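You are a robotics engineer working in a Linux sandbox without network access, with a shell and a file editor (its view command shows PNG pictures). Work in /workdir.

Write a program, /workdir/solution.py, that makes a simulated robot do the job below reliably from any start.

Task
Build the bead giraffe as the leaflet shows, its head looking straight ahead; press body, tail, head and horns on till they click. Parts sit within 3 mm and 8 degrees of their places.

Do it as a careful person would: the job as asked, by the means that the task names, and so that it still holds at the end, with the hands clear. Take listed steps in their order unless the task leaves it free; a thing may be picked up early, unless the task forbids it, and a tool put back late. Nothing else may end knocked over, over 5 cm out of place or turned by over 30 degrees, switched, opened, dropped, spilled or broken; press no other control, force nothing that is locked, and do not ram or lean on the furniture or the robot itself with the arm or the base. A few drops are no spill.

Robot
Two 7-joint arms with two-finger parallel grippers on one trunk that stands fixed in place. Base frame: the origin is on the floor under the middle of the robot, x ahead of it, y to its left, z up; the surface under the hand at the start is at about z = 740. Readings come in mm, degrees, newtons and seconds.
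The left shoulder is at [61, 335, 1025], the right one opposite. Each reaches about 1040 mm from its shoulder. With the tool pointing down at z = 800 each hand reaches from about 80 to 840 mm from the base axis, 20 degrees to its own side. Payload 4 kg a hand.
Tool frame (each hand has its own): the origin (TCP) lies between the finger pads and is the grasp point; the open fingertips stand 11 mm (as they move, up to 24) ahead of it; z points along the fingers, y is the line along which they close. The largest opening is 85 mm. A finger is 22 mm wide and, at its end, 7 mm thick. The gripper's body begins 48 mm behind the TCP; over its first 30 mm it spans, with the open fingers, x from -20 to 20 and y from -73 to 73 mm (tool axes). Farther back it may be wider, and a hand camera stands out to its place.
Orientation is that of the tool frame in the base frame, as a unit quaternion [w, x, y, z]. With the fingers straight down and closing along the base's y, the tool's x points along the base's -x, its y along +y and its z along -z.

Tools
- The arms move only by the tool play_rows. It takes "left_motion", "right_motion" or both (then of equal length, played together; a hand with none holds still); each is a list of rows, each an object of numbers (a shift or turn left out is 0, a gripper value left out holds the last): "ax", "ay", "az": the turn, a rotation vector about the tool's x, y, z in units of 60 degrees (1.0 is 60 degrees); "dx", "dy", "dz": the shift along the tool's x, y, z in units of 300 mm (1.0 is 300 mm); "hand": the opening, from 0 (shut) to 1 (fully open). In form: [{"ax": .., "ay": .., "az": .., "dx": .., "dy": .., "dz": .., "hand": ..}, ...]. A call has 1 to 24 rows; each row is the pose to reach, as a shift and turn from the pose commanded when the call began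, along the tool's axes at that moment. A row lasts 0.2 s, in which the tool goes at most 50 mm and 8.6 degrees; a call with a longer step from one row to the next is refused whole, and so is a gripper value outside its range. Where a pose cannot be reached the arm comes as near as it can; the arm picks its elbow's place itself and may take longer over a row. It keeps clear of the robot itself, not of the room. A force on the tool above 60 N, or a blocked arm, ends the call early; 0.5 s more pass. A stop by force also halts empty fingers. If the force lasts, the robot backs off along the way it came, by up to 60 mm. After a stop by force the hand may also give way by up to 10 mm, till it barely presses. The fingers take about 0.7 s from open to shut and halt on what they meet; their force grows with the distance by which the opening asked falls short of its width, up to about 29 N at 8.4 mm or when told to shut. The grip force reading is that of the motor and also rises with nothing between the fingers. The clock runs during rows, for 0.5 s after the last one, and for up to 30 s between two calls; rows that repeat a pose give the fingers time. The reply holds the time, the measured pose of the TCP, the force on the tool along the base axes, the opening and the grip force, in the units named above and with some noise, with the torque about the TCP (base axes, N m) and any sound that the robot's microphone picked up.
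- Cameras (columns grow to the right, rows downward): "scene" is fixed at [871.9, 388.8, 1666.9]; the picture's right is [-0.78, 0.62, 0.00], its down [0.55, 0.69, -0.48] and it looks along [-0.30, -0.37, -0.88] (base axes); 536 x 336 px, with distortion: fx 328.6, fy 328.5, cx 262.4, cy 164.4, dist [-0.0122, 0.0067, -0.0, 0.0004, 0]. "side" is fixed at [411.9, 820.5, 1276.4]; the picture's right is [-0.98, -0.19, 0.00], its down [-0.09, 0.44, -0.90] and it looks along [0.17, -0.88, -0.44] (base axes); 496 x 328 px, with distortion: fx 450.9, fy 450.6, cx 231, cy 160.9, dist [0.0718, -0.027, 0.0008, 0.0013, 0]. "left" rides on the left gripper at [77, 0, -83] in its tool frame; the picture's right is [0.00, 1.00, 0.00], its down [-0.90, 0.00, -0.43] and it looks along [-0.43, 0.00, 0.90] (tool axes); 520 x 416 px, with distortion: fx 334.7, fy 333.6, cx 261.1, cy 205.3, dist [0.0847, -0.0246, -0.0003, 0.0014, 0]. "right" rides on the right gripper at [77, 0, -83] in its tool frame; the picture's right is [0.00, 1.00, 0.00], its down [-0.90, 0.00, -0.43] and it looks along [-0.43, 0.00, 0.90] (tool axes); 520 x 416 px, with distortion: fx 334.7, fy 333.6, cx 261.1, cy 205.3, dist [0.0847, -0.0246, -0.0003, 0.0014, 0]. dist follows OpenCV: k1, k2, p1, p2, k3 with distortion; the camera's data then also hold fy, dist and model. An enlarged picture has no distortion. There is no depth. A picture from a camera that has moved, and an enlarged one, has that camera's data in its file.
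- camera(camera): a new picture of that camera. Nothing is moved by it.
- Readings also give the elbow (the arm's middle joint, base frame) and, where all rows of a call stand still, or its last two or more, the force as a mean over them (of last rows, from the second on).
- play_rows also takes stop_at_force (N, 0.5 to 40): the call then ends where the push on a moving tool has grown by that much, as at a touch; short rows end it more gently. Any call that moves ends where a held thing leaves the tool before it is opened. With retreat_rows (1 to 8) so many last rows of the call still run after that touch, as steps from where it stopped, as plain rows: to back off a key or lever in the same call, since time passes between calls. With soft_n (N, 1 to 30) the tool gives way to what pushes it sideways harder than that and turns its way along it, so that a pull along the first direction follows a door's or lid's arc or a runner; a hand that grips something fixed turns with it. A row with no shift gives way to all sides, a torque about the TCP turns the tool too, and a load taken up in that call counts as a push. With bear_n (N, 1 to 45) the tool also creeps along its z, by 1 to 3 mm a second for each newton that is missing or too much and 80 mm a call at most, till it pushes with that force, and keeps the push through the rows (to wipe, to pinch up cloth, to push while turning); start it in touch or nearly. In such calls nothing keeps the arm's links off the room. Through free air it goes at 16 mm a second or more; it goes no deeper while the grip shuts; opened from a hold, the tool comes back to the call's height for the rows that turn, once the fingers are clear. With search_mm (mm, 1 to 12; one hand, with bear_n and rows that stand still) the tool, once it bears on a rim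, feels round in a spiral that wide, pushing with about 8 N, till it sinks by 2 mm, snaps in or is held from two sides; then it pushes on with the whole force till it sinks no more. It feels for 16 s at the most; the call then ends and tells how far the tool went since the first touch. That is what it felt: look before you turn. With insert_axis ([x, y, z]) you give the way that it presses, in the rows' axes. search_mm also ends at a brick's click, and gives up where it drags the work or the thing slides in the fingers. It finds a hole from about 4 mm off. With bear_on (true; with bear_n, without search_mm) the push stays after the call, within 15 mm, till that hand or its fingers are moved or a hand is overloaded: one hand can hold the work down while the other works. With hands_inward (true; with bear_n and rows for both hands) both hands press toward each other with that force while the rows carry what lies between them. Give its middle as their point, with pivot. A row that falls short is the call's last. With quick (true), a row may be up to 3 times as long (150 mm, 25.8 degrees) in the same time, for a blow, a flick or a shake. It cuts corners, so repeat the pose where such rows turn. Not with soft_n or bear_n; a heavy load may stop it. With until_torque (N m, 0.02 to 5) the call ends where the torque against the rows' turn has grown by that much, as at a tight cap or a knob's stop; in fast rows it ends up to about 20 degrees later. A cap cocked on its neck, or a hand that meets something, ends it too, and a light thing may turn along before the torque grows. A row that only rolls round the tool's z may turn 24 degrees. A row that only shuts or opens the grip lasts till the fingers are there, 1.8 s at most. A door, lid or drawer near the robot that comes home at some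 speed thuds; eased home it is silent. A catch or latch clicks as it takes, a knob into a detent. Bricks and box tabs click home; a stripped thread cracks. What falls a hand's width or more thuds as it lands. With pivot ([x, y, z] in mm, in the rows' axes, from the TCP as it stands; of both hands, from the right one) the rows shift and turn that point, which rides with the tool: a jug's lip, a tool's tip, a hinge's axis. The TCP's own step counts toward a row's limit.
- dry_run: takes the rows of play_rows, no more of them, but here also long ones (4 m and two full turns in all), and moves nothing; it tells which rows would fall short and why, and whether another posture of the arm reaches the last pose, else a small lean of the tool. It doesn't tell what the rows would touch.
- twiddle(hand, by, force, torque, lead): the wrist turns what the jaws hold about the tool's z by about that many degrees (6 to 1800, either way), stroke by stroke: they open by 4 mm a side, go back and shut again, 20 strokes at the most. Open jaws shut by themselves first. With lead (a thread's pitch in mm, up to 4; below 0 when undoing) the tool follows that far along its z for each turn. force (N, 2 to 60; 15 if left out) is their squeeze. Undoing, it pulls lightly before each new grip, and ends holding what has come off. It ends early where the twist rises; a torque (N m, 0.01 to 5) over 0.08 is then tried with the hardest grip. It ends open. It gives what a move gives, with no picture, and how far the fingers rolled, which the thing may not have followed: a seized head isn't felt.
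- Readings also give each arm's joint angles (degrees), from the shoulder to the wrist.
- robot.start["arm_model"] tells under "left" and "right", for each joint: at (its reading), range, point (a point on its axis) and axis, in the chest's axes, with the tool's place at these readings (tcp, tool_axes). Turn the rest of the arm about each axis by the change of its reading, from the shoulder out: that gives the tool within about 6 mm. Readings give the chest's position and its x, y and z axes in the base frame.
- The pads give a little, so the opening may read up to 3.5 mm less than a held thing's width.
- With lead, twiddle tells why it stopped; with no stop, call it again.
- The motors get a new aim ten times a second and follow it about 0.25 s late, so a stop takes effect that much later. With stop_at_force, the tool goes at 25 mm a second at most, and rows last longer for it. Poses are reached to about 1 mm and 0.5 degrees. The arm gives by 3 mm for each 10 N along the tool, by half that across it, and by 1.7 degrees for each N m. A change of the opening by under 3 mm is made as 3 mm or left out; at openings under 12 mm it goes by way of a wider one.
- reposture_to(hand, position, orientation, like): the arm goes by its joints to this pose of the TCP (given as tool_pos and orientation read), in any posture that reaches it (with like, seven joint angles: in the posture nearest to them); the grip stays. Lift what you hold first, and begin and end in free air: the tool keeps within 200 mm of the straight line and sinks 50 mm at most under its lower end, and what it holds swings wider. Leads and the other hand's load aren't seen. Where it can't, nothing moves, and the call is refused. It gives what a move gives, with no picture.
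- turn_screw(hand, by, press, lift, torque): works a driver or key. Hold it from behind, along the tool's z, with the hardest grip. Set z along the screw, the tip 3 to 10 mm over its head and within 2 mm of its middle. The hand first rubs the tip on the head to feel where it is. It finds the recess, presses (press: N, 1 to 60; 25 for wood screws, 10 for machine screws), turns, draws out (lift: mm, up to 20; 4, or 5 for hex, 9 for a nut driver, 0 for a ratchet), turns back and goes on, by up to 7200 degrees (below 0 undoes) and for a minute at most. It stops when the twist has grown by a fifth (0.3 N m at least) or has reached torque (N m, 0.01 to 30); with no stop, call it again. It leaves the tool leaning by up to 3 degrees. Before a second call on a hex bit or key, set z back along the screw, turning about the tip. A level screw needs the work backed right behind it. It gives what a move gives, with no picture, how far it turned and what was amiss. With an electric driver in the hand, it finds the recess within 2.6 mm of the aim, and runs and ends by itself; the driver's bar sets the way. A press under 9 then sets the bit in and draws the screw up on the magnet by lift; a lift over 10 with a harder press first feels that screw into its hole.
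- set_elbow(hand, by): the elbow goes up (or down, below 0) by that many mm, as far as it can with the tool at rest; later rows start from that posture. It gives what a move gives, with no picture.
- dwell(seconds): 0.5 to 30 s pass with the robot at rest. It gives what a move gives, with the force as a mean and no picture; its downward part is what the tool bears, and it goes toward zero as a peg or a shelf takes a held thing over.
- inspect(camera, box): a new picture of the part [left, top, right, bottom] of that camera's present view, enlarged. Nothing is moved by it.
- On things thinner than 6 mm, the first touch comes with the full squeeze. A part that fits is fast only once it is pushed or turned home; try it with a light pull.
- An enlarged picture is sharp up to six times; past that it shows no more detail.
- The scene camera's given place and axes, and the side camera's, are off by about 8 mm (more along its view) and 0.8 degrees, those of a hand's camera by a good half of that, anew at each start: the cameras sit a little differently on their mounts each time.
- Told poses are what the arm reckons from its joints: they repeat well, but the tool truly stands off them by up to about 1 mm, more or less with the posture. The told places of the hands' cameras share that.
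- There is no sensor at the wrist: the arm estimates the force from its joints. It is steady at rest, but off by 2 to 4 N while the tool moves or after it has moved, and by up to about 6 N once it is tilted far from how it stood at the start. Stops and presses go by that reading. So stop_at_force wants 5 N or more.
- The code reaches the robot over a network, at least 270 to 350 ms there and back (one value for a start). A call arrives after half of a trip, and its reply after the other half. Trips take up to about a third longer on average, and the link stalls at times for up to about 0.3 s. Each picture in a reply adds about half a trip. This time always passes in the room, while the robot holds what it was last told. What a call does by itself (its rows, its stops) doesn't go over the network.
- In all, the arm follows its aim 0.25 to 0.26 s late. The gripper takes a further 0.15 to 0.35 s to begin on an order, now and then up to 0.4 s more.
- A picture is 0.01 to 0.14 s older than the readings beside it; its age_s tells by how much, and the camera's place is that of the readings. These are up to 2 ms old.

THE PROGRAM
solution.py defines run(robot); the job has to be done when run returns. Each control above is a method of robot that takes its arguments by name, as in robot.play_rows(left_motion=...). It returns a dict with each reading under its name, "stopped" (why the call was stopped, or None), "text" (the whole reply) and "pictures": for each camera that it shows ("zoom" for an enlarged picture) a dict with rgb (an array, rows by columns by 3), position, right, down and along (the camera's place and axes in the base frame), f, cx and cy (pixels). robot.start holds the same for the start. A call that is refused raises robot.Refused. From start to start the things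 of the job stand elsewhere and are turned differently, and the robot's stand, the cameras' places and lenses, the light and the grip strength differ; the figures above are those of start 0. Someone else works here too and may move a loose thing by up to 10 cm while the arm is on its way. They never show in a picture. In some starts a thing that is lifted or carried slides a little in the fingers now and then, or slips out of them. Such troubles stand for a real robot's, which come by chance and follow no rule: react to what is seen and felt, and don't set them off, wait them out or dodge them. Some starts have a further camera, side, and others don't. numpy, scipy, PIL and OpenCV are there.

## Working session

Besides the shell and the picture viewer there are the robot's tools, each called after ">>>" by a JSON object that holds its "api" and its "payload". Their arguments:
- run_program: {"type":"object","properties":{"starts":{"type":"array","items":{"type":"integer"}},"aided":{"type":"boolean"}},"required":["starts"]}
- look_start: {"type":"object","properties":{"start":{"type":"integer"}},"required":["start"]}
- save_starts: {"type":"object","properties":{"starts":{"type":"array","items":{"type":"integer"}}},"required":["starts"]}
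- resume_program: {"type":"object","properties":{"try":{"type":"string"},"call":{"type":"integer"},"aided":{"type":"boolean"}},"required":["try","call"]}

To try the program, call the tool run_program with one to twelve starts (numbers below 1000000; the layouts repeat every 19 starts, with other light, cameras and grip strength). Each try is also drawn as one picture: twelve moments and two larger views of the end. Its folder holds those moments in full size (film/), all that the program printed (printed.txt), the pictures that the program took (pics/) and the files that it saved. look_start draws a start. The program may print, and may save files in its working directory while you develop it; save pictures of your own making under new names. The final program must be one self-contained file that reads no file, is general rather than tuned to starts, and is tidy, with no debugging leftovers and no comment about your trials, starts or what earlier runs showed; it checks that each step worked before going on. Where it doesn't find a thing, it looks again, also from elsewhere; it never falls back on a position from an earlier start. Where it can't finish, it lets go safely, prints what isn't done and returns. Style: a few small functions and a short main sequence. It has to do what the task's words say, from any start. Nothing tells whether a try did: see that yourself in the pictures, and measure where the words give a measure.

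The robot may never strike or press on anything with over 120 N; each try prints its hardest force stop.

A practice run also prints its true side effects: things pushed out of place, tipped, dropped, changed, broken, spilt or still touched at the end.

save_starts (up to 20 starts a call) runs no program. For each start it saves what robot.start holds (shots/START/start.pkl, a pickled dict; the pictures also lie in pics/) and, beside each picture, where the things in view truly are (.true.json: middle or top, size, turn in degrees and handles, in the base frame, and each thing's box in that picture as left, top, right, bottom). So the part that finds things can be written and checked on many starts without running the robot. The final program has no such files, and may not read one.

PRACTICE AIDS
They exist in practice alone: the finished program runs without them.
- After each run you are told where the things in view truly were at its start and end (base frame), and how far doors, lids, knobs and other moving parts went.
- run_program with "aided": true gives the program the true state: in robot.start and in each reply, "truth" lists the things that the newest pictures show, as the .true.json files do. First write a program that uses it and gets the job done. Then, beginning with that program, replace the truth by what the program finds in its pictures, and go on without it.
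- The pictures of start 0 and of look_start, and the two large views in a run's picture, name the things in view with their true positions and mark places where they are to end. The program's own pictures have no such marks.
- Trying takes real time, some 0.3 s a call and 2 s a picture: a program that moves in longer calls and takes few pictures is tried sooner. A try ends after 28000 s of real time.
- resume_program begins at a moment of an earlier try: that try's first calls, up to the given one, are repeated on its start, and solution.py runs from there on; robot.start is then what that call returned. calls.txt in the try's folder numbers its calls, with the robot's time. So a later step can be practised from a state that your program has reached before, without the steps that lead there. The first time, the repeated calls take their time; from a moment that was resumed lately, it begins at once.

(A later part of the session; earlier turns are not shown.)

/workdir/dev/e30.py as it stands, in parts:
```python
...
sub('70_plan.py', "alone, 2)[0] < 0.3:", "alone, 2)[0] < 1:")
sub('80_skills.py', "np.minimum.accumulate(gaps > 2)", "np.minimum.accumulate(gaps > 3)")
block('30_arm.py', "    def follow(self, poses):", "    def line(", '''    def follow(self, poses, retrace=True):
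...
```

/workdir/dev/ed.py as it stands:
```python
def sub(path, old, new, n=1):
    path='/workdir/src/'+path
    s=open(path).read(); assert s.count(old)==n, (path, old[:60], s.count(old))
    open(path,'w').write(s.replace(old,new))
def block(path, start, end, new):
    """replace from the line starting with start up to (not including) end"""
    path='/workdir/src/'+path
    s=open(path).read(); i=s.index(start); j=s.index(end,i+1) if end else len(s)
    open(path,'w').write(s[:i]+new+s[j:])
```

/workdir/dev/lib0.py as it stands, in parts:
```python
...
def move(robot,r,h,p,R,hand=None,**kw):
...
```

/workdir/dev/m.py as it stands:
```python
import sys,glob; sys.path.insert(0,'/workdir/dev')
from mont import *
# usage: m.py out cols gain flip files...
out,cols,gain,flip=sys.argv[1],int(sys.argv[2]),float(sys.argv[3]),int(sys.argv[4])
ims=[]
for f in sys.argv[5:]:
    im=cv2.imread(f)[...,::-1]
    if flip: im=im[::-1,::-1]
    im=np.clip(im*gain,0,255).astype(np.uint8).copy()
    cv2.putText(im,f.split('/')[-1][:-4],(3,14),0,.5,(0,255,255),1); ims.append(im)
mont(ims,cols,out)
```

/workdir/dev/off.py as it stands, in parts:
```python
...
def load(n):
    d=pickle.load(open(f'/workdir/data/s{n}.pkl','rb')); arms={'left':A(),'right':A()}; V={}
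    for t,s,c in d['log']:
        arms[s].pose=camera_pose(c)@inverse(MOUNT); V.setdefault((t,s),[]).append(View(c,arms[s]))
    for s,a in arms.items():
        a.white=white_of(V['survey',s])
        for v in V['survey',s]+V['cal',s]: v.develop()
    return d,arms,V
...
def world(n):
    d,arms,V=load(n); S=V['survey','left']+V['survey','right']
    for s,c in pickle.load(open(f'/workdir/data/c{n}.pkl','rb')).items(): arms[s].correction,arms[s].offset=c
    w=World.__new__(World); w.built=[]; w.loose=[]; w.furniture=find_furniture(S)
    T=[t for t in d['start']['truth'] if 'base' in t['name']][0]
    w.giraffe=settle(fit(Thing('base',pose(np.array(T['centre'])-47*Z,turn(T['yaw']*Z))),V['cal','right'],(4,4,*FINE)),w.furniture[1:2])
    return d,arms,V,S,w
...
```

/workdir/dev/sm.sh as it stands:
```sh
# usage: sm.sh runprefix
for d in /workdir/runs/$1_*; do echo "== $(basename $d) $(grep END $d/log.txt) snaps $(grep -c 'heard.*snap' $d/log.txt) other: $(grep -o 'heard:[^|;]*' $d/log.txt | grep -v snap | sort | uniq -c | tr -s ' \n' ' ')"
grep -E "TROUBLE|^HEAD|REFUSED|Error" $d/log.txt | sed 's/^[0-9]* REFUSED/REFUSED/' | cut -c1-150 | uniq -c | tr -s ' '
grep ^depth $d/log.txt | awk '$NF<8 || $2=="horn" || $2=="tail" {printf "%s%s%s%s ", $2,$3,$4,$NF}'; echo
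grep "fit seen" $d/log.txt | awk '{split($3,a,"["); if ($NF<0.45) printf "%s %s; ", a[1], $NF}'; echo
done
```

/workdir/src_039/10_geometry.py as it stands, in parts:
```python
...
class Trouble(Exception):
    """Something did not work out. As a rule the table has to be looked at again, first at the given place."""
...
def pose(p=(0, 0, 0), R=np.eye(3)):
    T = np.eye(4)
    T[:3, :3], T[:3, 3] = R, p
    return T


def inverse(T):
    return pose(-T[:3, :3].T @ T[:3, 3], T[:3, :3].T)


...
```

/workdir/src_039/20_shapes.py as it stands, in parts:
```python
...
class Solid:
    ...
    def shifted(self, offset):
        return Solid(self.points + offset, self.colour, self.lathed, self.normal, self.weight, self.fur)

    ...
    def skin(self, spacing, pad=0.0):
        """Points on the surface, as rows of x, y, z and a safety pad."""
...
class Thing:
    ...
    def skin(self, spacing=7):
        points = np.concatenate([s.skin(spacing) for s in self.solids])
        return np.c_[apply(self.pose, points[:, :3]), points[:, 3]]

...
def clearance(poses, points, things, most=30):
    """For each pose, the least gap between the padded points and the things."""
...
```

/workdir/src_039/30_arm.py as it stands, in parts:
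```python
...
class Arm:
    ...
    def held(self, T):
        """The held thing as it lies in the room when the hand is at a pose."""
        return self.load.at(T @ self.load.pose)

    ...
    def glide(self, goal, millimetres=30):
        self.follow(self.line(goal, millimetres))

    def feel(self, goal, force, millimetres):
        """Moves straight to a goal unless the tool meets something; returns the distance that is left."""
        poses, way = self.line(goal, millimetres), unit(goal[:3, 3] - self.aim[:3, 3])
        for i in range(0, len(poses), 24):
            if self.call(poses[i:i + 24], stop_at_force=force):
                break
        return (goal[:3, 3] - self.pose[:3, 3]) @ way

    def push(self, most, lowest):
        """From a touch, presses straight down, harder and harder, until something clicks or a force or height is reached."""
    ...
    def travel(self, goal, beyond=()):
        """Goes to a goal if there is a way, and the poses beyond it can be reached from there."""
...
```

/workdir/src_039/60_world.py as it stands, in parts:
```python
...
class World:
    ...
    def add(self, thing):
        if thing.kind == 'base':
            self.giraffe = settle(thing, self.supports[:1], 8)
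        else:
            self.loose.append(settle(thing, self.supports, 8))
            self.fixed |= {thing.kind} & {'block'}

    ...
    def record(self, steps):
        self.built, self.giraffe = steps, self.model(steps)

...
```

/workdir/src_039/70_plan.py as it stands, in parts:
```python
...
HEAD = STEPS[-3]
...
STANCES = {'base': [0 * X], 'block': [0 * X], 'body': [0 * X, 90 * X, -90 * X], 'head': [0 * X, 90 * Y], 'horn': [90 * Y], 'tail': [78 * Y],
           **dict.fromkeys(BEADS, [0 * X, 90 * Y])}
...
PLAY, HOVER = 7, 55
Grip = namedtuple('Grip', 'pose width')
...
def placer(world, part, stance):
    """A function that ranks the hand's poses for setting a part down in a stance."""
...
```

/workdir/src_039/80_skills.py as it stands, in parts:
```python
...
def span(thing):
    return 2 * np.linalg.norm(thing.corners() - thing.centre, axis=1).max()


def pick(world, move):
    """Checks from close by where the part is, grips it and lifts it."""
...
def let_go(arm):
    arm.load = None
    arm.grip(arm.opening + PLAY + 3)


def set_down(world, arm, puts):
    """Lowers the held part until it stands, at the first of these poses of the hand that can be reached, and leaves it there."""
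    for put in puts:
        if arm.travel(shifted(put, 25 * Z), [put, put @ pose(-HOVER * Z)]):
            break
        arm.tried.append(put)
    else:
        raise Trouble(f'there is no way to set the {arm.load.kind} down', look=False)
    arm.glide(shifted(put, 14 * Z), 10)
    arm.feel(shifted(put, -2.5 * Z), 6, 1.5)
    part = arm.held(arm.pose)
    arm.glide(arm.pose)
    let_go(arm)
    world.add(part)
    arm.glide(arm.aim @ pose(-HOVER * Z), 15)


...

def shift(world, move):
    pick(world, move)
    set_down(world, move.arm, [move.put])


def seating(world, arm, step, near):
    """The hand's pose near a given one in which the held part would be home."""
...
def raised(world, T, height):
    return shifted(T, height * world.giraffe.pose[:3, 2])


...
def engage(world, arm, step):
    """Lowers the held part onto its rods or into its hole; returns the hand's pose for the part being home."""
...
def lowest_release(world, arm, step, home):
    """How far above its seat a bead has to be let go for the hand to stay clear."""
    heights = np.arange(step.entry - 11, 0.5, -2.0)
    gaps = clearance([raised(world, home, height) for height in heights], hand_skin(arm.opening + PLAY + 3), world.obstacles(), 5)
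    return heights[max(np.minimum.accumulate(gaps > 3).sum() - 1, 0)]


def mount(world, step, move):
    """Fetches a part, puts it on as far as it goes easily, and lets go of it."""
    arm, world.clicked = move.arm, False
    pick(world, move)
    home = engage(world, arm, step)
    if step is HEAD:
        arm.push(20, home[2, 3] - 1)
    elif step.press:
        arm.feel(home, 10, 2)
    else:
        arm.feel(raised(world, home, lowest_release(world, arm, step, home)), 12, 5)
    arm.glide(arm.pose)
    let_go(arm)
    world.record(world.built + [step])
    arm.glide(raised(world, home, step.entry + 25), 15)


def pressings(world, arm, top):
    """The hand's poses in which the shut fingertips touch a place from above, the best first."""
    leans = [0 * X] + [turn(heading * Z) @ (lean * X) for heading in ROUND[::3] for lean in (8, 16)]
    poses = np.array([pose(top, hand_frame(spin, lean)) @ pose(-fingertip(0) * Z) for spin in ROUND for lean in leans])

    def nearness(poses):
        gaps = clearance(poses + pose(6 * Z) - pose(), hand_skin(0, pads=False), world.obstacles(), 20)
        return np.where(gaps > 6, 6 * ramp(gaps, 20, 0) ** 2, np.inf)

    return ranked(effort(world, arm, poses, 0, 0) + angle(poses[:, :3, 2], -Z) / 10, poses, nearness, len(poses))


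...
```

```bash
cd /workdir/dev; cat > e.py <<'E'
from ed import *
block('80_skills.py', 'def set_down(', 'def shift(', '''def set_down(world, arm, puts, height=25):
    """Lowers the held part until it stands, at the first of these poses of the hand that can be reached, and leaves it there."""
    for put in puts:
        if arm.travel(shifted(put, height * Z), [put, put @ pose(-HOVER * Z)]):
            break
        arm.tried.append(put)
    else:
        raise Trouble(f'there is no way to set the {arm.load.kind} down', look=False)
    if arm.feel(shifted(put, 12 * Z), 9, 4) < 3:
        arm.feel(shifted(put, -2.5 * Z), 6, 1.5)
    part = arm.held(arm.pose)
    arm.glide(arm.pose)
    let_go(arm)
    world.add(part)
    arm.glide(arm.aim @ pose(-HOVER * Z), 15)


def put_back(world, arm):
    """Sets the held part down where it came from, or else wherever it can be; it may hang lower than it did."""
    part, grip = arm.held(arm.source), Grip(inverse(arm.load.pose), arm.opening)
    elsewhere = (put for stance in STANCES[part.kind] for _, put in placer(world, part, stance)(arm, grip))
    set_down(world, arm, itertools.chain([arm.source], elsewhere), 25 + span(part) / 2)


''')
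block('80_skills.py', 'def mount(', 'def pressings(', '''def slide_on(world, arm, step):
    """Puts the held part on as far as it goes easily."""
    home = engage(world, arm, step)
    if step is HEAD:
        arm.push(20, home[2, 3] - 1)
    elif step.press:
        arm.feel(home, 10, 2)
    else:
        arm.feel(raised(world, home, lowest_release(world, arm, step, home)), 12, 5)
    arm.glide(arm.pose)


def mount(world, step, move):
    """Fetches a part, puts it on and lets go of it, also if it slips once it is on."""
    arm, world.clicked = move.arm, False
    pick(world, move)
    try:
        slide_on(world, arm, step)
    except Trouble:
        if clearance(arm.pose, arm.load.skin(4), [world.giraffe])[0] > 2:
            raise
    rise = step.entry + 25 + seating(world, arm, step, arm.pose)[2, 3] - arm.pose[2, 3]
    let_go(arm)
    world.record(world.built + [step])
    arm.glide(raised(world, arm.aim, rise), 15)


''')
E
python3 e.py; cd ..; bash dev/mk.sh 039_start42 239 5; grep -n "def skin" -A4 src/20_shapes.py
```

```text
1958 lines
37:    def skin(self, spacing, pad=0.0):
38-        """Points on the surface, as rows of x, y, z and a safety pad."""
39-        axes = [np.linspace(-1, 1, int(2 * h / spacing) + 2) for h in self.half]
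40-        grid = np.stack(np.meshgrid(*axes), -1).reshape(-1, 3)
41-        grid = grid[np.abs(grid).max(1) > 0.999]
--
127:    def skin(self, spacing=7):
128-        points = np.concatenate([s.skin(spacing) for s in self.solids])
129-        return np.c_[apply(self.pose, points[:, :3]), points[:, 3]]
130-
131-    def distance(self, points):
```

>>> {"api": "resume_program", "payload": {"try": "039_start42", "call": 239}}

```text
start 42: the program ran to its end; ended at 612 s after 95 calls; force stops 0; side effects: none; picture: runs/040_start42/film.png
truly, at the start (base frame, mm): giraffe base middle [462.0, 98.0, 791.0], turned 36.0 degrees; hoof bead middle [576.0, 35.0, 754.0], turned -68.0 degrees; leg bead middle [782.0, 84.0, 768.0], turned -101.0 degrees; hoof bead middle [476.0, 270.0, 748.0], turned 53.0 degrees; leg bead middle [799.0, 310.0, 768.0], turned 42.0 degrees; hoof bead middle [583.0, 133.0, 754.0], turned 143.0 degrees; leg bead middle [783.0, 268.0, 768.0], turned -64.0 degrees; hoof bead middle [597.0, 341.0, 754.0], turned 176.0 degrees; leg bead middle [633.0, 224.0, 768.0], turned -76.0 degrees; neck bead middle [560.0, 234.0, 754.0], turned 173.0 degrees; neck bead middle [363.0, -43.0, 748.0], turned -12.0 degrees; neck bead middle [501.0, -12.0, 751.0], turned -169.0 degrees; neck bead middle [615.0, 39.0, 754.0], turned -94.0 degrees; neck bead middle [734.0, 257.0, 754.0], turned 167.0 degrees; neck bead middle [672.0, 159.0, 754.0], turned 177.0 degrees; giraffe body middle [764.0, 165.0, 773.0], turned -178.0 degrees
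truly, at the end (base frame, mm): giraffe base middle [419.0, 99.0, 787.0], turned 30.0 degrees; hoof bead middle [457.0, 98.0, 768.0], turned -4.0 degrees; leg bead middle [782.0, 84.0, 768.0], turned -101.0 degrees; hoof bead middle [383.0, 94.0, 768.0], turned -67.0 degrees; leg bead middle [799.0, 310.0, 768.0], turned 42.0 degrees; hoof bead middle [438.0, 131.0, 768.0], turned 67.0 degrees; leg bead middle [783.0, 268.0, 768.0], turned -64.0 degrees; hoof bead middle [397.0, 70.0, 768.0], turned 64.0 degrees; leg bead middle [438.0, 131.0, 798.0], turned -100.0 degrees; neck bead middle [560.0, 234.0, 754.0], turned 173.0 degrees; neck bead middle [363.0, -43.0, 748.0], turned -12.0 degrees; neck bead middle [501.0, -12.0, 751.0], turned -169.0 degrees; neck bead middle [615.0, 39.0, 754.0], turned -94.0 degrees; neck bead middle [734.0, 257.0, 754.0], turned 167.0 degrees; neck bead middle [672.0, 159.0, 754.0], turned 177.0 degrees; giraffe body middle [764.0, 165.0, 773.0], turned -178.0 degrees
Not done: stop; Not done: not put on: leg, leg, leg, body, tail, orange, yellow, orange, yellow, orange, yellow, head, horn, horn
```

```bash
cd /workdir; grep -v "^  fit fitted" runs/040_start42/log.txt | cut -c1-200 | sed -n 14,40p
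```

```text
254 inspect sight_load>zoom>zoom 
LOAD hoof 254 mouth [ 1.6 -0.6  0. ] turn [ 0.   0.6 -0. ] m 0.64
256 t471 line_up>visit>travel l 8 [383.9  93.2 893.9] F [-2.6 -0.1  0.4] o 19.6 J-7,43,-70,107,46,65,9 
257 inspect sight_giraffe>zoom>zoom 
  fit sight_giraffe base[419.7  98.4 750. ] y29.7 t0.0 s0.00 moved [ 0.  -0.8 -0. ] [ 0.  -0.  -0.3] match 0.68
258 inspect sight_giraffe>zoom>zoom 
  fit sight_giraffe base[419.6  98.5 750. ] y29.7 t0.0 s0.00 moved [-0.1  0.1  0. ] [ 0. -0. -0.] match 0.83
259 t473 slide_on>engage>glide l 2 [383.3  92.9 882.5] F [-1.2  1.  -0.2] o 19.6 J-6,44,-69,108,47,63,8 
260 t475 slide_on>engage>glide l 6 [383.9  92.3 869.1] F [-1.3  0.3  0.5] o 19.6 J-5,46,-68,108,49,62,6 
261 t480 slide_on>engage>feel l 22 [383.7  92.7 850.9] F [-1.3 -0.6 -0.3] o 19.6 J-4,47,-66,110,51,60,5 
depth hoof (0, 0) 11.2 11.2
262 t482 mount>slide_on>feel l 13 [383.9  92.4 837.6] F [-0.6  0.4  0.6] o 5.9 J-3,48,-64,110,53,58,4 stopped in row 6 (left hand): the held thing left the tool; the commanded pose is now the measured
263 t484 mount>let_go>grip l 3 [383.9  92.4 837.6] F [-0.8  0.3  0.5] o 16.0 J-3,48,-64,110,53,58,4 
264 t487 build>mount>glide l 8 [383.6  92.9 886.9] F [-1.3  1.7 -0.1] o 16.0 J-6,44,-69,107,46,64,9 
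265 inspect seen>zoom>zoom 
  fit seen hoof[383.7  94.2 768. ] y29.7 t0.0 s0.00 moved [-0.3 -0.1 -0. ] [ 0. -0.  0.] match 0.42
CHECKPOINT 265 3 hoof
  plan_mount cpu0 l c0.1 w21 tip[0.  0.  3.5] lean0/0 b35 hoof[596.5 340.7 754. ] y5.0 t0.0 s0.81
266 t489 pick>spread>grip l 3 [383.5  92.8 886.6] F [-1.4  1.6 -0.1] o 38.1 J-6,44,-69,107,46,64,9 
268 t494 mount>pick>travel l 20 [597.1 341.2 867.4] F [-0.6  0.5  0. ] o 38.1 J-24,48,-42,81,33,64,-36 
269 t496 mount>pick>travel l 4 [597.2 341.4 829. ] F [-0.7  1.3 -0.5] o 38.1 J-23,50,-40,83,35,59,-38 
270 inspect pick>zoom>zoom 
  fit pick hoof[596.6 340.5 754. ] y-167.0 t0.0 s0.81 moved [ 0.1 -0.2 -0. ] [ 0.  -0.  -0.1] match 0.78
271 t498 mount>pick>glide l 6 [597.  341.5 797.6] F [-1.7 -0.1 -0.4] o 38.1 J-22,53,-38,85,37,56,-39 
272 t501 mount>pick>feel l 10 [596.9 341.4 773.8] F [-0.8  1.  -0.5] o 38.1 J-22,55,-37,86,38,53,-40 
273 t503 mount>pick>grip l 3 [597.  341.3 773.7] F [-0.5  0.8  0.2] o 19.6 J-22,55,-37,86,38,52,-40 
274 t505 mount>pick>glide l 7 [597.6 341.  799.3] F [-2.5 -0.1  0. ] o 19.6 J-22,53,-39,85,37,55,-40 
```

```bash
cd /workdir/dev; cat > e.py <<'E'
from ed import *
sub('80_skills.py', "[world.giraffe])[0] > 2:\n            raise\n    rise = step.entry + 25 + seating(world, arm, step, arm.pose)[2, 3] - arm.pose[2, 3]\n",
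 "[world.giraffe])[0] > 4:\n            raise\n    rise = max(step.entry + 25 + seating(world, arm, step, arm.pose)[2, 3] - arm.pose[2, 3], 0)\n")
E
python3 e.py; cd ..; bash dev/mk.sh; for s in 37 38 39 40 41; do echo == $s; grep -cE "leant|leaned" runs/039_start$s/log.txt; grep -E "REFUSED|fell short" runs/039_start$s/log.txt | cut -c1-200; grep -c " dry " runs/039_start$s/log.txt;  grep -oE "J-?[0-9]+(,-?[0-9]+){6}" runs/039_start$s/log.txt | tr -d J | awk -F, '{if($6<0)n++; if($6<m6||NR==1)m6=$6; if($2<m2||NR==1)m2=$2} END{print "negJ6",n+0,"minJ6",m6,"minJ2",m2}'; done
```

```text
1958 lines
== 37
0
0
negJ6 0 minJ6 26 minJ2 1
== 38
0
1
negJ6 0 minJ6 21 minJ2 -63
== 39
0
4
negJ6 0 minJ6 19 minJ2 -58
== 40
0
0
negJ6 0 minJ6 2 minJ2 1
== 41
0
2
negJ6 28 minJ6 -98 minJ2 -63
```

>>> {"api": "run_program", "payload": {"starts": [43,44,45,46,47,48]}}

```text
start 43: the program ran to its end; ended at 1780 s after 864 calls; force stops 0; side effects: none; picture: runs/041_start43/film.png
truly, at the start (base frame, mm): giraffe base middle [414.0, 73.0, 790.0], turned 90.0 degrees; hoof bead middle [523.0, 45.0, 754.0], turned 22.0 degrees; leg bead middle [742.0, -122.0, 768.0], turned -98.0 degrees; hoof bead middle [447.0, -117.0, 748.0], turned 147.0 degrees; leg bead middle [733.0, 42.0, 768.0], turned -11.0 degrees; hoof bead middle [491.0, -218.0, 754.0], turned -108.0 degrees; leg bead middle [715.0, 77.0, 768.0], turned -167.0 degrees; hoof bead middle [500.0, 2.0, 754.0], turned -40.0 degrees; leg bead middle [751.0, 128.0, 768.0], turned -40.0 degrees; neck bead middle [536.0, -179.0, 754.0], turned 53.0 degrees; neck bead middle [416.0, -69.0, 748.0], turned -102.0 degrees; neck bead middle [574.0, 22.0, 754.0], turned -46.0 degrees; neck bead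 middle [474.0, -64.0, 754.0], turned -30.0 degrees; neck bead middle [669.0, -179.0, 754.0], turned -132.0 degrees; neck bead middle [751.0, -246.0, 754.0], turned -145.0 degrees; giraffe body middle [634.0, -68.0, 773.0], turned -25.0 degrees
truly, at the end (base frame, mm): giraffe base middle [404.0, 83.0, 787.0], turned 91.0 degrees; hoof bead middle [422.0, 116.0, 768.0], turned 168.0 degrees; leg bead middle [419.0, 50.0, 798.0], turned 110.0 degrees; hoof bead middle [391.0, 49.0, 768.0], turned -18.0 degrees; leg bead middle [422.0, 116.0, 798.0], turned -113.0 degrees; hoof bead middle [419.0, 50.0, 768.0], turned 76.0 degrees; leg bead middle [384.0, 115.0, 798.0], turned 176.0 degrees; hoof bead middle [385.0, 115.0, 768.0], turned -88.0 degrees; leg bead middle [391.0, 49.0, 798.0], turned 161.0 degrees; neck bead middle [403.0, 116.0, 898.0], turned 76.0 degrees; neck bead middle [403.0, 116.0, 882.0], turned 8.0 degrees; neck bead middle [403.0, 116.0, 866.0], turned 37.0 degrees; neck bead middle [403.0, 116.0, 914.0], turned -51.0 degrees; neck bead middle [403.0, 116.0, 930.0], turned 142.0 degrees; neck bead middle [404.0, 116.0, 946.0], turned 58.0 degrees; giraffe body middle [404.0, 83.0, 894.0], turned 91.0 degrees
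The giraffe is built.

start 44: the program ran to its end; ended at 1771 s after 884 calls; force stops 0; side effects: none; picture: runs/041_start44/film.png
truly, at the start (base frame, mm): giraffe base middle [635.0, -45.0, 793.0], turned -90.0 degrees; hoof bead middle [534.0, -144.0, 748.0], turned 114.0 degrees; leg bead middle [795.0, -137.0, 768.0], turned -69.0 degrees; hoof bead middle [497.0, -29.0, 748.0], turned 108.0 degrees; leg bead middle [739.0, 94.0, 768.0], turned 121.0 degrees; hoof bead middle [672.0, -178.0, 754.0], turned 85.0 degrees; leg bead middle [859.0, 126.0, 768.0], turned -164.0 degrees; hoof bead middle [545.0, 27.0, 750.0], turned 100.0 degrees; leg bead middle [716.0, 52.0, 768.0], turned -122.0 degrees; neck bead middle [640.0, 53.0, 754.0], turned -84.0 degrees; neck bead middle [427.0, -157.0, 748.0], turned 138.0 degrees; neck bead middle [591.0, -154.0, 754.0], turned 31.0 degrees; neck bead middle [612.0, -229.0, 754.0], turned 113.0 degrees; neck bead middle [753.0, -144.0, 754.0], turned -106.0 degrees; neck bead middle [767.0, -237.0, 754.0], turned 35.0 degrees; giraffe body middle [807.0, -37.0, 773.0], turned 138.0 degrees
truly, at the end (base frame, mm): giraffe base middle [631.0, -41.0, 793.0], turned -90.0 degrees; hoof bead middle [646.0, -9.0, 774.0], turned 96.0 degrees; leg bead middle [645.0, -8.0, 804.0], turned -160.0 degrees; hoof bead middle [613.0, -74.0, 774.0], turned 105.0 degrees; leg bead middle [612.0, -74.0, 804.0], turned 32.0 degrees; hoof bead middle [650.0, -74.0, 774.0], turned 129.0 degrees; leg bead middle [618.0, -9.0, 804.0], turned 90.0 degrees; hoof bead middle [617.0, -9.0, 774.0], turned 84.0 degrees; leg bead middle [650.0, -74.0, 804.0], turned -144.0 degrees; neck bead middle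 [631.0, -74.0, 872.0], turned -21.0 degrees; neck bead middle [632.0, -75.0, 920.0], turned 151.0 degrees; neck bead middle [631.0, -74.0, 904.0], turned -9.0 degrees; neck bead middle [631.0, -75.0, 888.0], turned 27.0 degrees; neck bead middle [632.0, -74.0, 936.0], turned -82.0 degrees; neck bead middle [631.0, -74.0, 952.0], turned 57.0 degrees; giraffe body middle [631.0, -41.0, 900.0], turned -90.0 degrees
The giraffe is built.

start 45: the program ran to its end; ended at 1662 s after 837 calls; force stops 0; side effects: none; picture: runs/041_start45/film.png
truly, at the start (base frame, mm): giraffe base middle [585.0, 5.0, 793.0], turned -90.0 degrees; hoof bead middle [563.0, 224.0, 754.0], turned 38.0 degrees; leg bead middle [833.0, 5.0, 748.0], turned 93.0 degrees; hoof bead middle [378.0, 65.0, 748.0], turned -164.0 degrees; leg bead middle [753.0, 107.0, 768.0], turned -64.0 degrees; hoof bead middle [603.0, 203.0, 754.0], turned -86.0 degrees; leg bead middle [664.0, 107.0, 768.0], turned 160.0 degrees; hoof bead middle [531.0, -91.0, 754.0], turned -98.0 degrees; leg bead middle [675.0, 5.0, 768.0], turned 51.0 degrees; neck bead middle [436.0, 10.0, 748.0], turned 27.0 degrees; neck bead middle [437.0, 59.0, 748.0], turned 115.0 degrees; neck bead middle [553.0, 161.0, 754.0], turned 116.0 degrees; neck bead middle [466.0, -38.0, 748.0], turned -172.0 degrees; neck bead middle [730.0, -123.0, 754.0], turned 111.0 degrees; neck bead middle [791.0, -80.0, 754.0], turned 71.0 degrees; giraffe body middle [749.0, 71.0, 773.0], turned -151.0 degrees
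truly, at the end (base frame, mm): giraffe base middle [585.0, 5.0, 793.0], turned -89.0 degrees; hoof bead middle [570.0, 38.0, 774.0], turned -11.0 degrees; leg bead middle [570.0, 38.0, 804.0], turned 39.0 degrees; hoof bead middle [598.0, 39.0, 774.0], turned 0.0 degrees; leg bead middle [598.0, 39.0, 804.0], turned 159.0 degrees; hoof bead middle [566.0, -28.0, 774.0], turned 3.0 degrees; leg bead middle [566.0, -28.0, 804.0], turned -109.0 degrees; hoof bead middle [604.0, -27.0, 774.0], turned 109.0 degrees; leg bead middle [604.0, -27.0, 804.0], turned 130.0 degrees; neck bead middle [585.0, -27.0, 872.0], turned -90.0 degrees; neck bead middle [585.0, -27.0, 920.0], turned 8.0 degrees; neck bead middle [585.0, -27.0, 904.0], turned -174.0 degrees; neck bead middle [585.0, -27.0, 888.0], turned -145.0 degrees; neck bead middle [585.0, -28.0, 936.0], turned 173.0 degrees; giraffe body middle [585.0, 5.0, 900.0], turned -89.0 degrees; giraffe head middle [585.0, -35.0, 975.0], turned -90.0 degrees
The giraffe is built.

start 46: the program ran to its end; ended at 1927 s after 944 calls; force stops 0; side effects: none; picture: runs/041_start46/film.png
truly, at the start (base frame, mm): giraffe base middle [585.0, -95.0, 793.0], turned -90.0 degrees; hoof bead middle [574.0, -190.0, 754.0], turned 178.0 degrees; leg bead middle [672.0, 75.0, 768.0], turned -1.0 degrees; hoof bead middle [358.0, 51.0, 748.0], turned -137.0 degrees; leg bead middle [682.0, -74.0, 768.0], turned -89.0 degrees; hoof bead middle [494.0, 85.0, 750.0], turned 82.0 degrees; leg bead middle [834.0, 44.0, 761.0], turned -58.0 degrees; hoof bead middle [618.0, 131.0, 754.0], turned -69.0 degrees; leg bead middle [808.0, -143.0, 768.0], turned -110.0 degrees; neck bead middle [457.0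, -109.0, 748.0], turned 162.0 degrees; neck bead middle [503.0, -303.0, 751.0], turned -13.0 degrees; neck bead middle [447.0, -61.0, 748.0], turned -53.0 degrees; neck bead middle [396.0, -191.0, 748.0], turned 146.0 degrees; neck bead middle [634.0, 2.0, 754.0], turned 88.0 degrees; neck bead middle [650.0, -270.0, 754.0], turned -177.0 degrees; giraffe body middle [752.0, -20.0, 773.0], turned -158.0 degrees
truly, at the end (base frame, mm): giraffe base middle [584.0, -91.0, 793.0], turned -89.0 degrees; hoof bead middle [603.0, -123.0, 774.0], turned 64.0 degrees; leg bead middle [566.0, -124.0, 804.0], turned -81.0 degrees; hoof bead middle [597.0, -58.0, 774.0], turned -51.0 degrees; leg bead middle [603.0, -123.0, 804.0], turned 83.0 degrees; hoof bead middle [569.0, -58.0, 774.0], turned -45.0 degrees; leg bead middle [569.0, -58.0, 804.0], turned -98.0 degrees; hoof bead middle [565.0, -124.0, 774.0], turned 154.0 degrees; leg bead middle [597.0, -57.0, 804.0], turned 154.0 degrees; neck bead middle [585.0, -123.0, 904.0], turned 113.0 degrees; neck bead middle [584.0, -124.0, 952.0], turned -7.0 degrees; neck bead middle [584.0, -123.0, 936.0], turned -70.0 degrees; neck bead middle [584.0, -123.0, 920.0], turned 113.0 degrees; neck bead middle [584.0, -123.0, 872.0], turned 68.0 degrees; neck bead middle [584.0, -124.0, 888.0], turned 147.0 degrees; giraffe body middle [584.0, -91.0, 900.0], turned -89.0 degrees
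The giraffe is built.

start 47: the program ran to its end; ended at 1712 s after 864 calls; force stops 0; side effects: none; picture: runs/041_start47/film.png
truly, at the start (base frame, mm): giraffe base middle [535.0, 105.0, 793.0], turned -90.0 degrees; hoof bead middle [446.0, 348.0, 748.0], turned 9.0 degrees; leg bead middle [751.0, 284.0, 768.0], turned -10.0 degrees; hoof bead middle [371.0, 100.0, 748.0], turned 11.0 degrees; leg bead middle [615.0, 86.0, 768.0], turned 152.0 degrees; hoof bead middle [341.0, 289.0, 748.0], turned 62.0 degrees; leg bead middle [604.0, 293.0, 768.0], turned -165.0 degrees; hoof bead middle [427.0, 121.0, 748.0], turned -119.0 degrees; leg bead middle [655.0, 220.0, 768.0], turned -63.0 degrees; neck bead middle [538.0, 209.0, 754.0], turned 53.0 degrees; neck bead middle [447.0, -103.0, 748.0], turned 167.0 degrees; neck bead middle [418.0, 2.0, 748.0], turned -29.0 degrees; neck bead middle [362.0, -78.0, 748.0], turned -164.0 degrees; neck bead middle [750.0, 198.0, 754.0], turned -98.0 degrees; neck bead middle [587.0, 228.0, 754.0], turned 131.0 degrees; giraffe body middle [704.0, 114.0, 773.0], turned 89.0 degrees
truly, at the end (base frame, mm): giraffe base middle [533.0, 105.0, 793.0], turned -91.0 degrees; hoof bead middle [548.0, 139.0, 774.0], turned -26.0 degrees; leg bead middle [520.0, 138.0, 804.0], turned 152.0 degrees; hoof bead middle [514.0, 73.0, 774.0], turned 75.0 degrees; leg bead middle [552.0, 73.0, 804.0], turned 172.0 degrees; hoof bead middle [520.0, 139.0, 774.0], turned 124.0 degrees; leg bead middle [547.0, 138.0, 804.0], turned -125.0 degrees; hoof bead middle [552.0, 73.0, 774.0], turned -14.0 degrees; leg bead middle [514.0, 73.0, 804.0], turned 37.0 degrees; neck bead middle [533.0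, 72.0, 872.0], turned -10.0 degrees; neck bead middle [532.0, 73.0, 920.0], turned 75.0 degrees; neck bead middle [533.0, 73.0, 904.0], turned -157.0 degrees; neck bead middle [533.0, 73.0, 952.0], turned 86.0 degrees; neck bead middle [533.0, 73.0, 936.0], turned 85.0 degrees; neck bead middle [533.0, 73.0, 888.0], turned -147.0 degrees; giraffe body middle [533.0, 105.0, 900.0], turned -91.0 degrees
The giraffe is built.

start 48: the program ran to its end; ended at 1960 s after 947 calls; force stops 0; side effects: none; picture: runs/041_start48/film.png
truly, at the start (base frame, mm): giraffe base middle [616.0, 46.0, 793.0], turned 21.0 degrees; hoof bead middle [592.0, 290.0, 754.0], turned 22.0 degrees; leg bead middle [750.0, 10.0, 768.0], turned -154.0 degrees; hoof bead middle [611.0, 202.0, 754.0], turned -86.0 degrees; leg bead middle [687.0, 213.0, 768.0], turned 84.0 degrees; hoof bead middle [491.0, 122.0, 748.0], turned 2.0 degrees; leg bead middle [858.0, 216.0, 768.0], turned -175.0 degrees; hoof bead middle [509.0, 292.0, 748.0], turned -170.0 degrees; leg bead middle [770.0, 266.0, 768.0], turned 112.0 degrees; neck bead middle [504.0, -48.0, 748.0], turned -94.0 degrees; neck bead middle [492.0, -171.0, 748.0], turned 144.0 degrees; neck bead middle [489.0, 18.0, 748.0], turned 13.0 degrees; neck bead middle [656.0, -138.0, 754.0], turned -90.0 degrees; neck bead middle [867.0, 159.0, 751.0], turned -82.0 degrees; neck bead middle [687.0, -87.0, 754.0], turned -58.0 degrees; giraffe body middle [791.0, 124.0, 773.0], turned 78.0 degrees
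truly, at the end (base frame, mm): giraffe base middle [617.0, 49.0, 793.0], turned 22.0 degrees; hoof bead middle [581.0, 50.0, 774.0], turned 143.0 degrees; leg bead middle [641.0, 79.0, 804.0], turned 135.0 degrees; hoof bead middle [655.0, 44.0, 774.0], turned 34.0 degrees; leg bead middle [655.0, 44.0, 804.0], turned -33.0 degrees; hoof bead middle [641.0, 79.0, 774.0], turned -165.0 degrees; leg bead middle [592.0, 24.0, 804.0], turned -157.0 degrees; hoof bead middle [592.0, 24.0, 774.0], turned -62.0 degrees; leg bead middle [581.0, 50.0, 804.0], turned 7.0 degrees; neck bead middle [648.0, 62.0, 904.0], turned 89.0 degrees; neck bead middle [648.0, 62.0, 952.0], turned 31.0 degrees; neck bead middle [648.0, 62.0, 872.0], turned -82.0 degrees; neck bead middle [648.0, 62.0, 920.0], turned -160.0 degrees; neck bead middle [648.0, 62.0, 936.0], turned 89.0 degrees; neck bead middle [648.0, 62.0, 888.0], turned -147.0 degrees; giraffe body middle [617.0, 49.0, 900.0], turned 22.0 degrees
The giraffe is built.
```

```bash
cd /workdir; bash dev/sm.sh 041; cat dev/fin.sh; bash dev/fin.sh 041; for s in 43 44 45 46 47 48; do echo == $s; grep -cE "leant|leaned" runs/041_start$s/log.txt; grep -E "REFUSED|fell short" runs/041_start$s/log.txt | cut -c1-200; grep -c " dry " runs/041_start$s/log.txt;  grep -oE "J-?[0-9]+(,-?[0-9]+){6}" runs/041_start$s/log.txt | tr -d J | awk -F, '{if($6<0)n++; if($6<m6||NR==1)m6=$6; if($2<m2||NR==1)m2=$2} END{print "negJ6",n+0,"minJ6",m6,"minJ2",m2}'; done
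```

```text
== 041_start43 END real 1610 cpu 105 MB 282 snaps 5 other: 
 1 HEAD 3 0.49 0.5 [0. 0.7 0.6] -0.2
body(0,0)7.7 tail(0,0)7.7 head(0,0)5.7 horn(0,0)7.9 horn(0,0)-0.4 horn(0,0)7.4 
hoof 0.44; 
== 041_start44 END real 1644 cpu 104 MB 284 snaps 5 other: 
 1 TROUBLE there is no way to set the body down
 1 HEAD 3 0.59 0.55 [-0.2 -0.1 0.8] -0.2
body(0,0)7.6 tail(0,0)7.4 head(0,0)6.3 horn(0,0)7.7 horn(0,0)7.6 

== 041_start45 END real 1708 cpu 117 MB 282 snaps 5 other: 
 1 TROUBLE there is no way to the body
 1 HEAD 3 0.64 0.54 [-0.1 -0.9 1.7] -1.0
tail(0,0)0.5 tail(0,0)7.7 head(0,0)5.5 horn(0,0)7.6 horn(0,0)8.2 

== 041_start46 END real 1898 cpu 117 MB 285 snaps 5 other: 
 2 TROUBLE the horn slipped
 1 HEAD 3 0.54 0.45 [-0.2 -0.4 0.7] 0.0
tail(0,0)7.8 head(0,0)5.5 horn(0,0)7.5 horn(0,0)0.7 horn(0,0)7.3 

== 041_start47 END real 1645 cpu 110 MB 285 snaps 5 other: 
 1 TROUBLE the fingers met something near the body
 1 HEAD 3 0.66 0.52 [-0. -0.3 0.2] 0.6
body(0,0)7.6 tail(0,0)0.9 tail(0,0)8.1 head(0,0)5.4 horn(0,0)7.6 horn(0,0)-0.1 horn(0,0)-0.3 horn(0.8,0)8.5 

== 041_start48 END real 1911 cpu 122 MB 285 snaps 5 other: 
 1 TROUBLE the leg is not where it was
 1 HEAD 3 0.65 0.55 [ 0.2 0.6 -0.3] 0.1
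tail(0,0)1.1 tail(0,0)7.8 orange(0,0)2.8 head(0,0)5.3 horn(0,0)7.8 horn(0,0)7.5 
hoof 0.42; hoof 0.44; horn 0.42; 
# usage: fin.sh runprefix : the last two overlays of each start
cd /workdir; f=""; for d in runs/$1_*; do f="$f $(ls $d/ov/*.jpg | tail -3 | sed -n '1p;3p')"; done; python3 dev/m.py a.png 4 1 0 $f
== 43
0
3
negJ6 0 minJ6 19 minJ2 -71
== 44
0
5
negJ6 0 minJ6 21 minJ2 -64
== 45
0
2
negJ6 0 minJ6 26 minJ2 -0
== 46
0
0
negJ6 0 minJ6 24 minJ2 -21
== 47
0
0
negJ6 0 minJ6 19 minJ2 -49
== 48
0
1
negJ6 0 minJ6 27 minJ2 1
```

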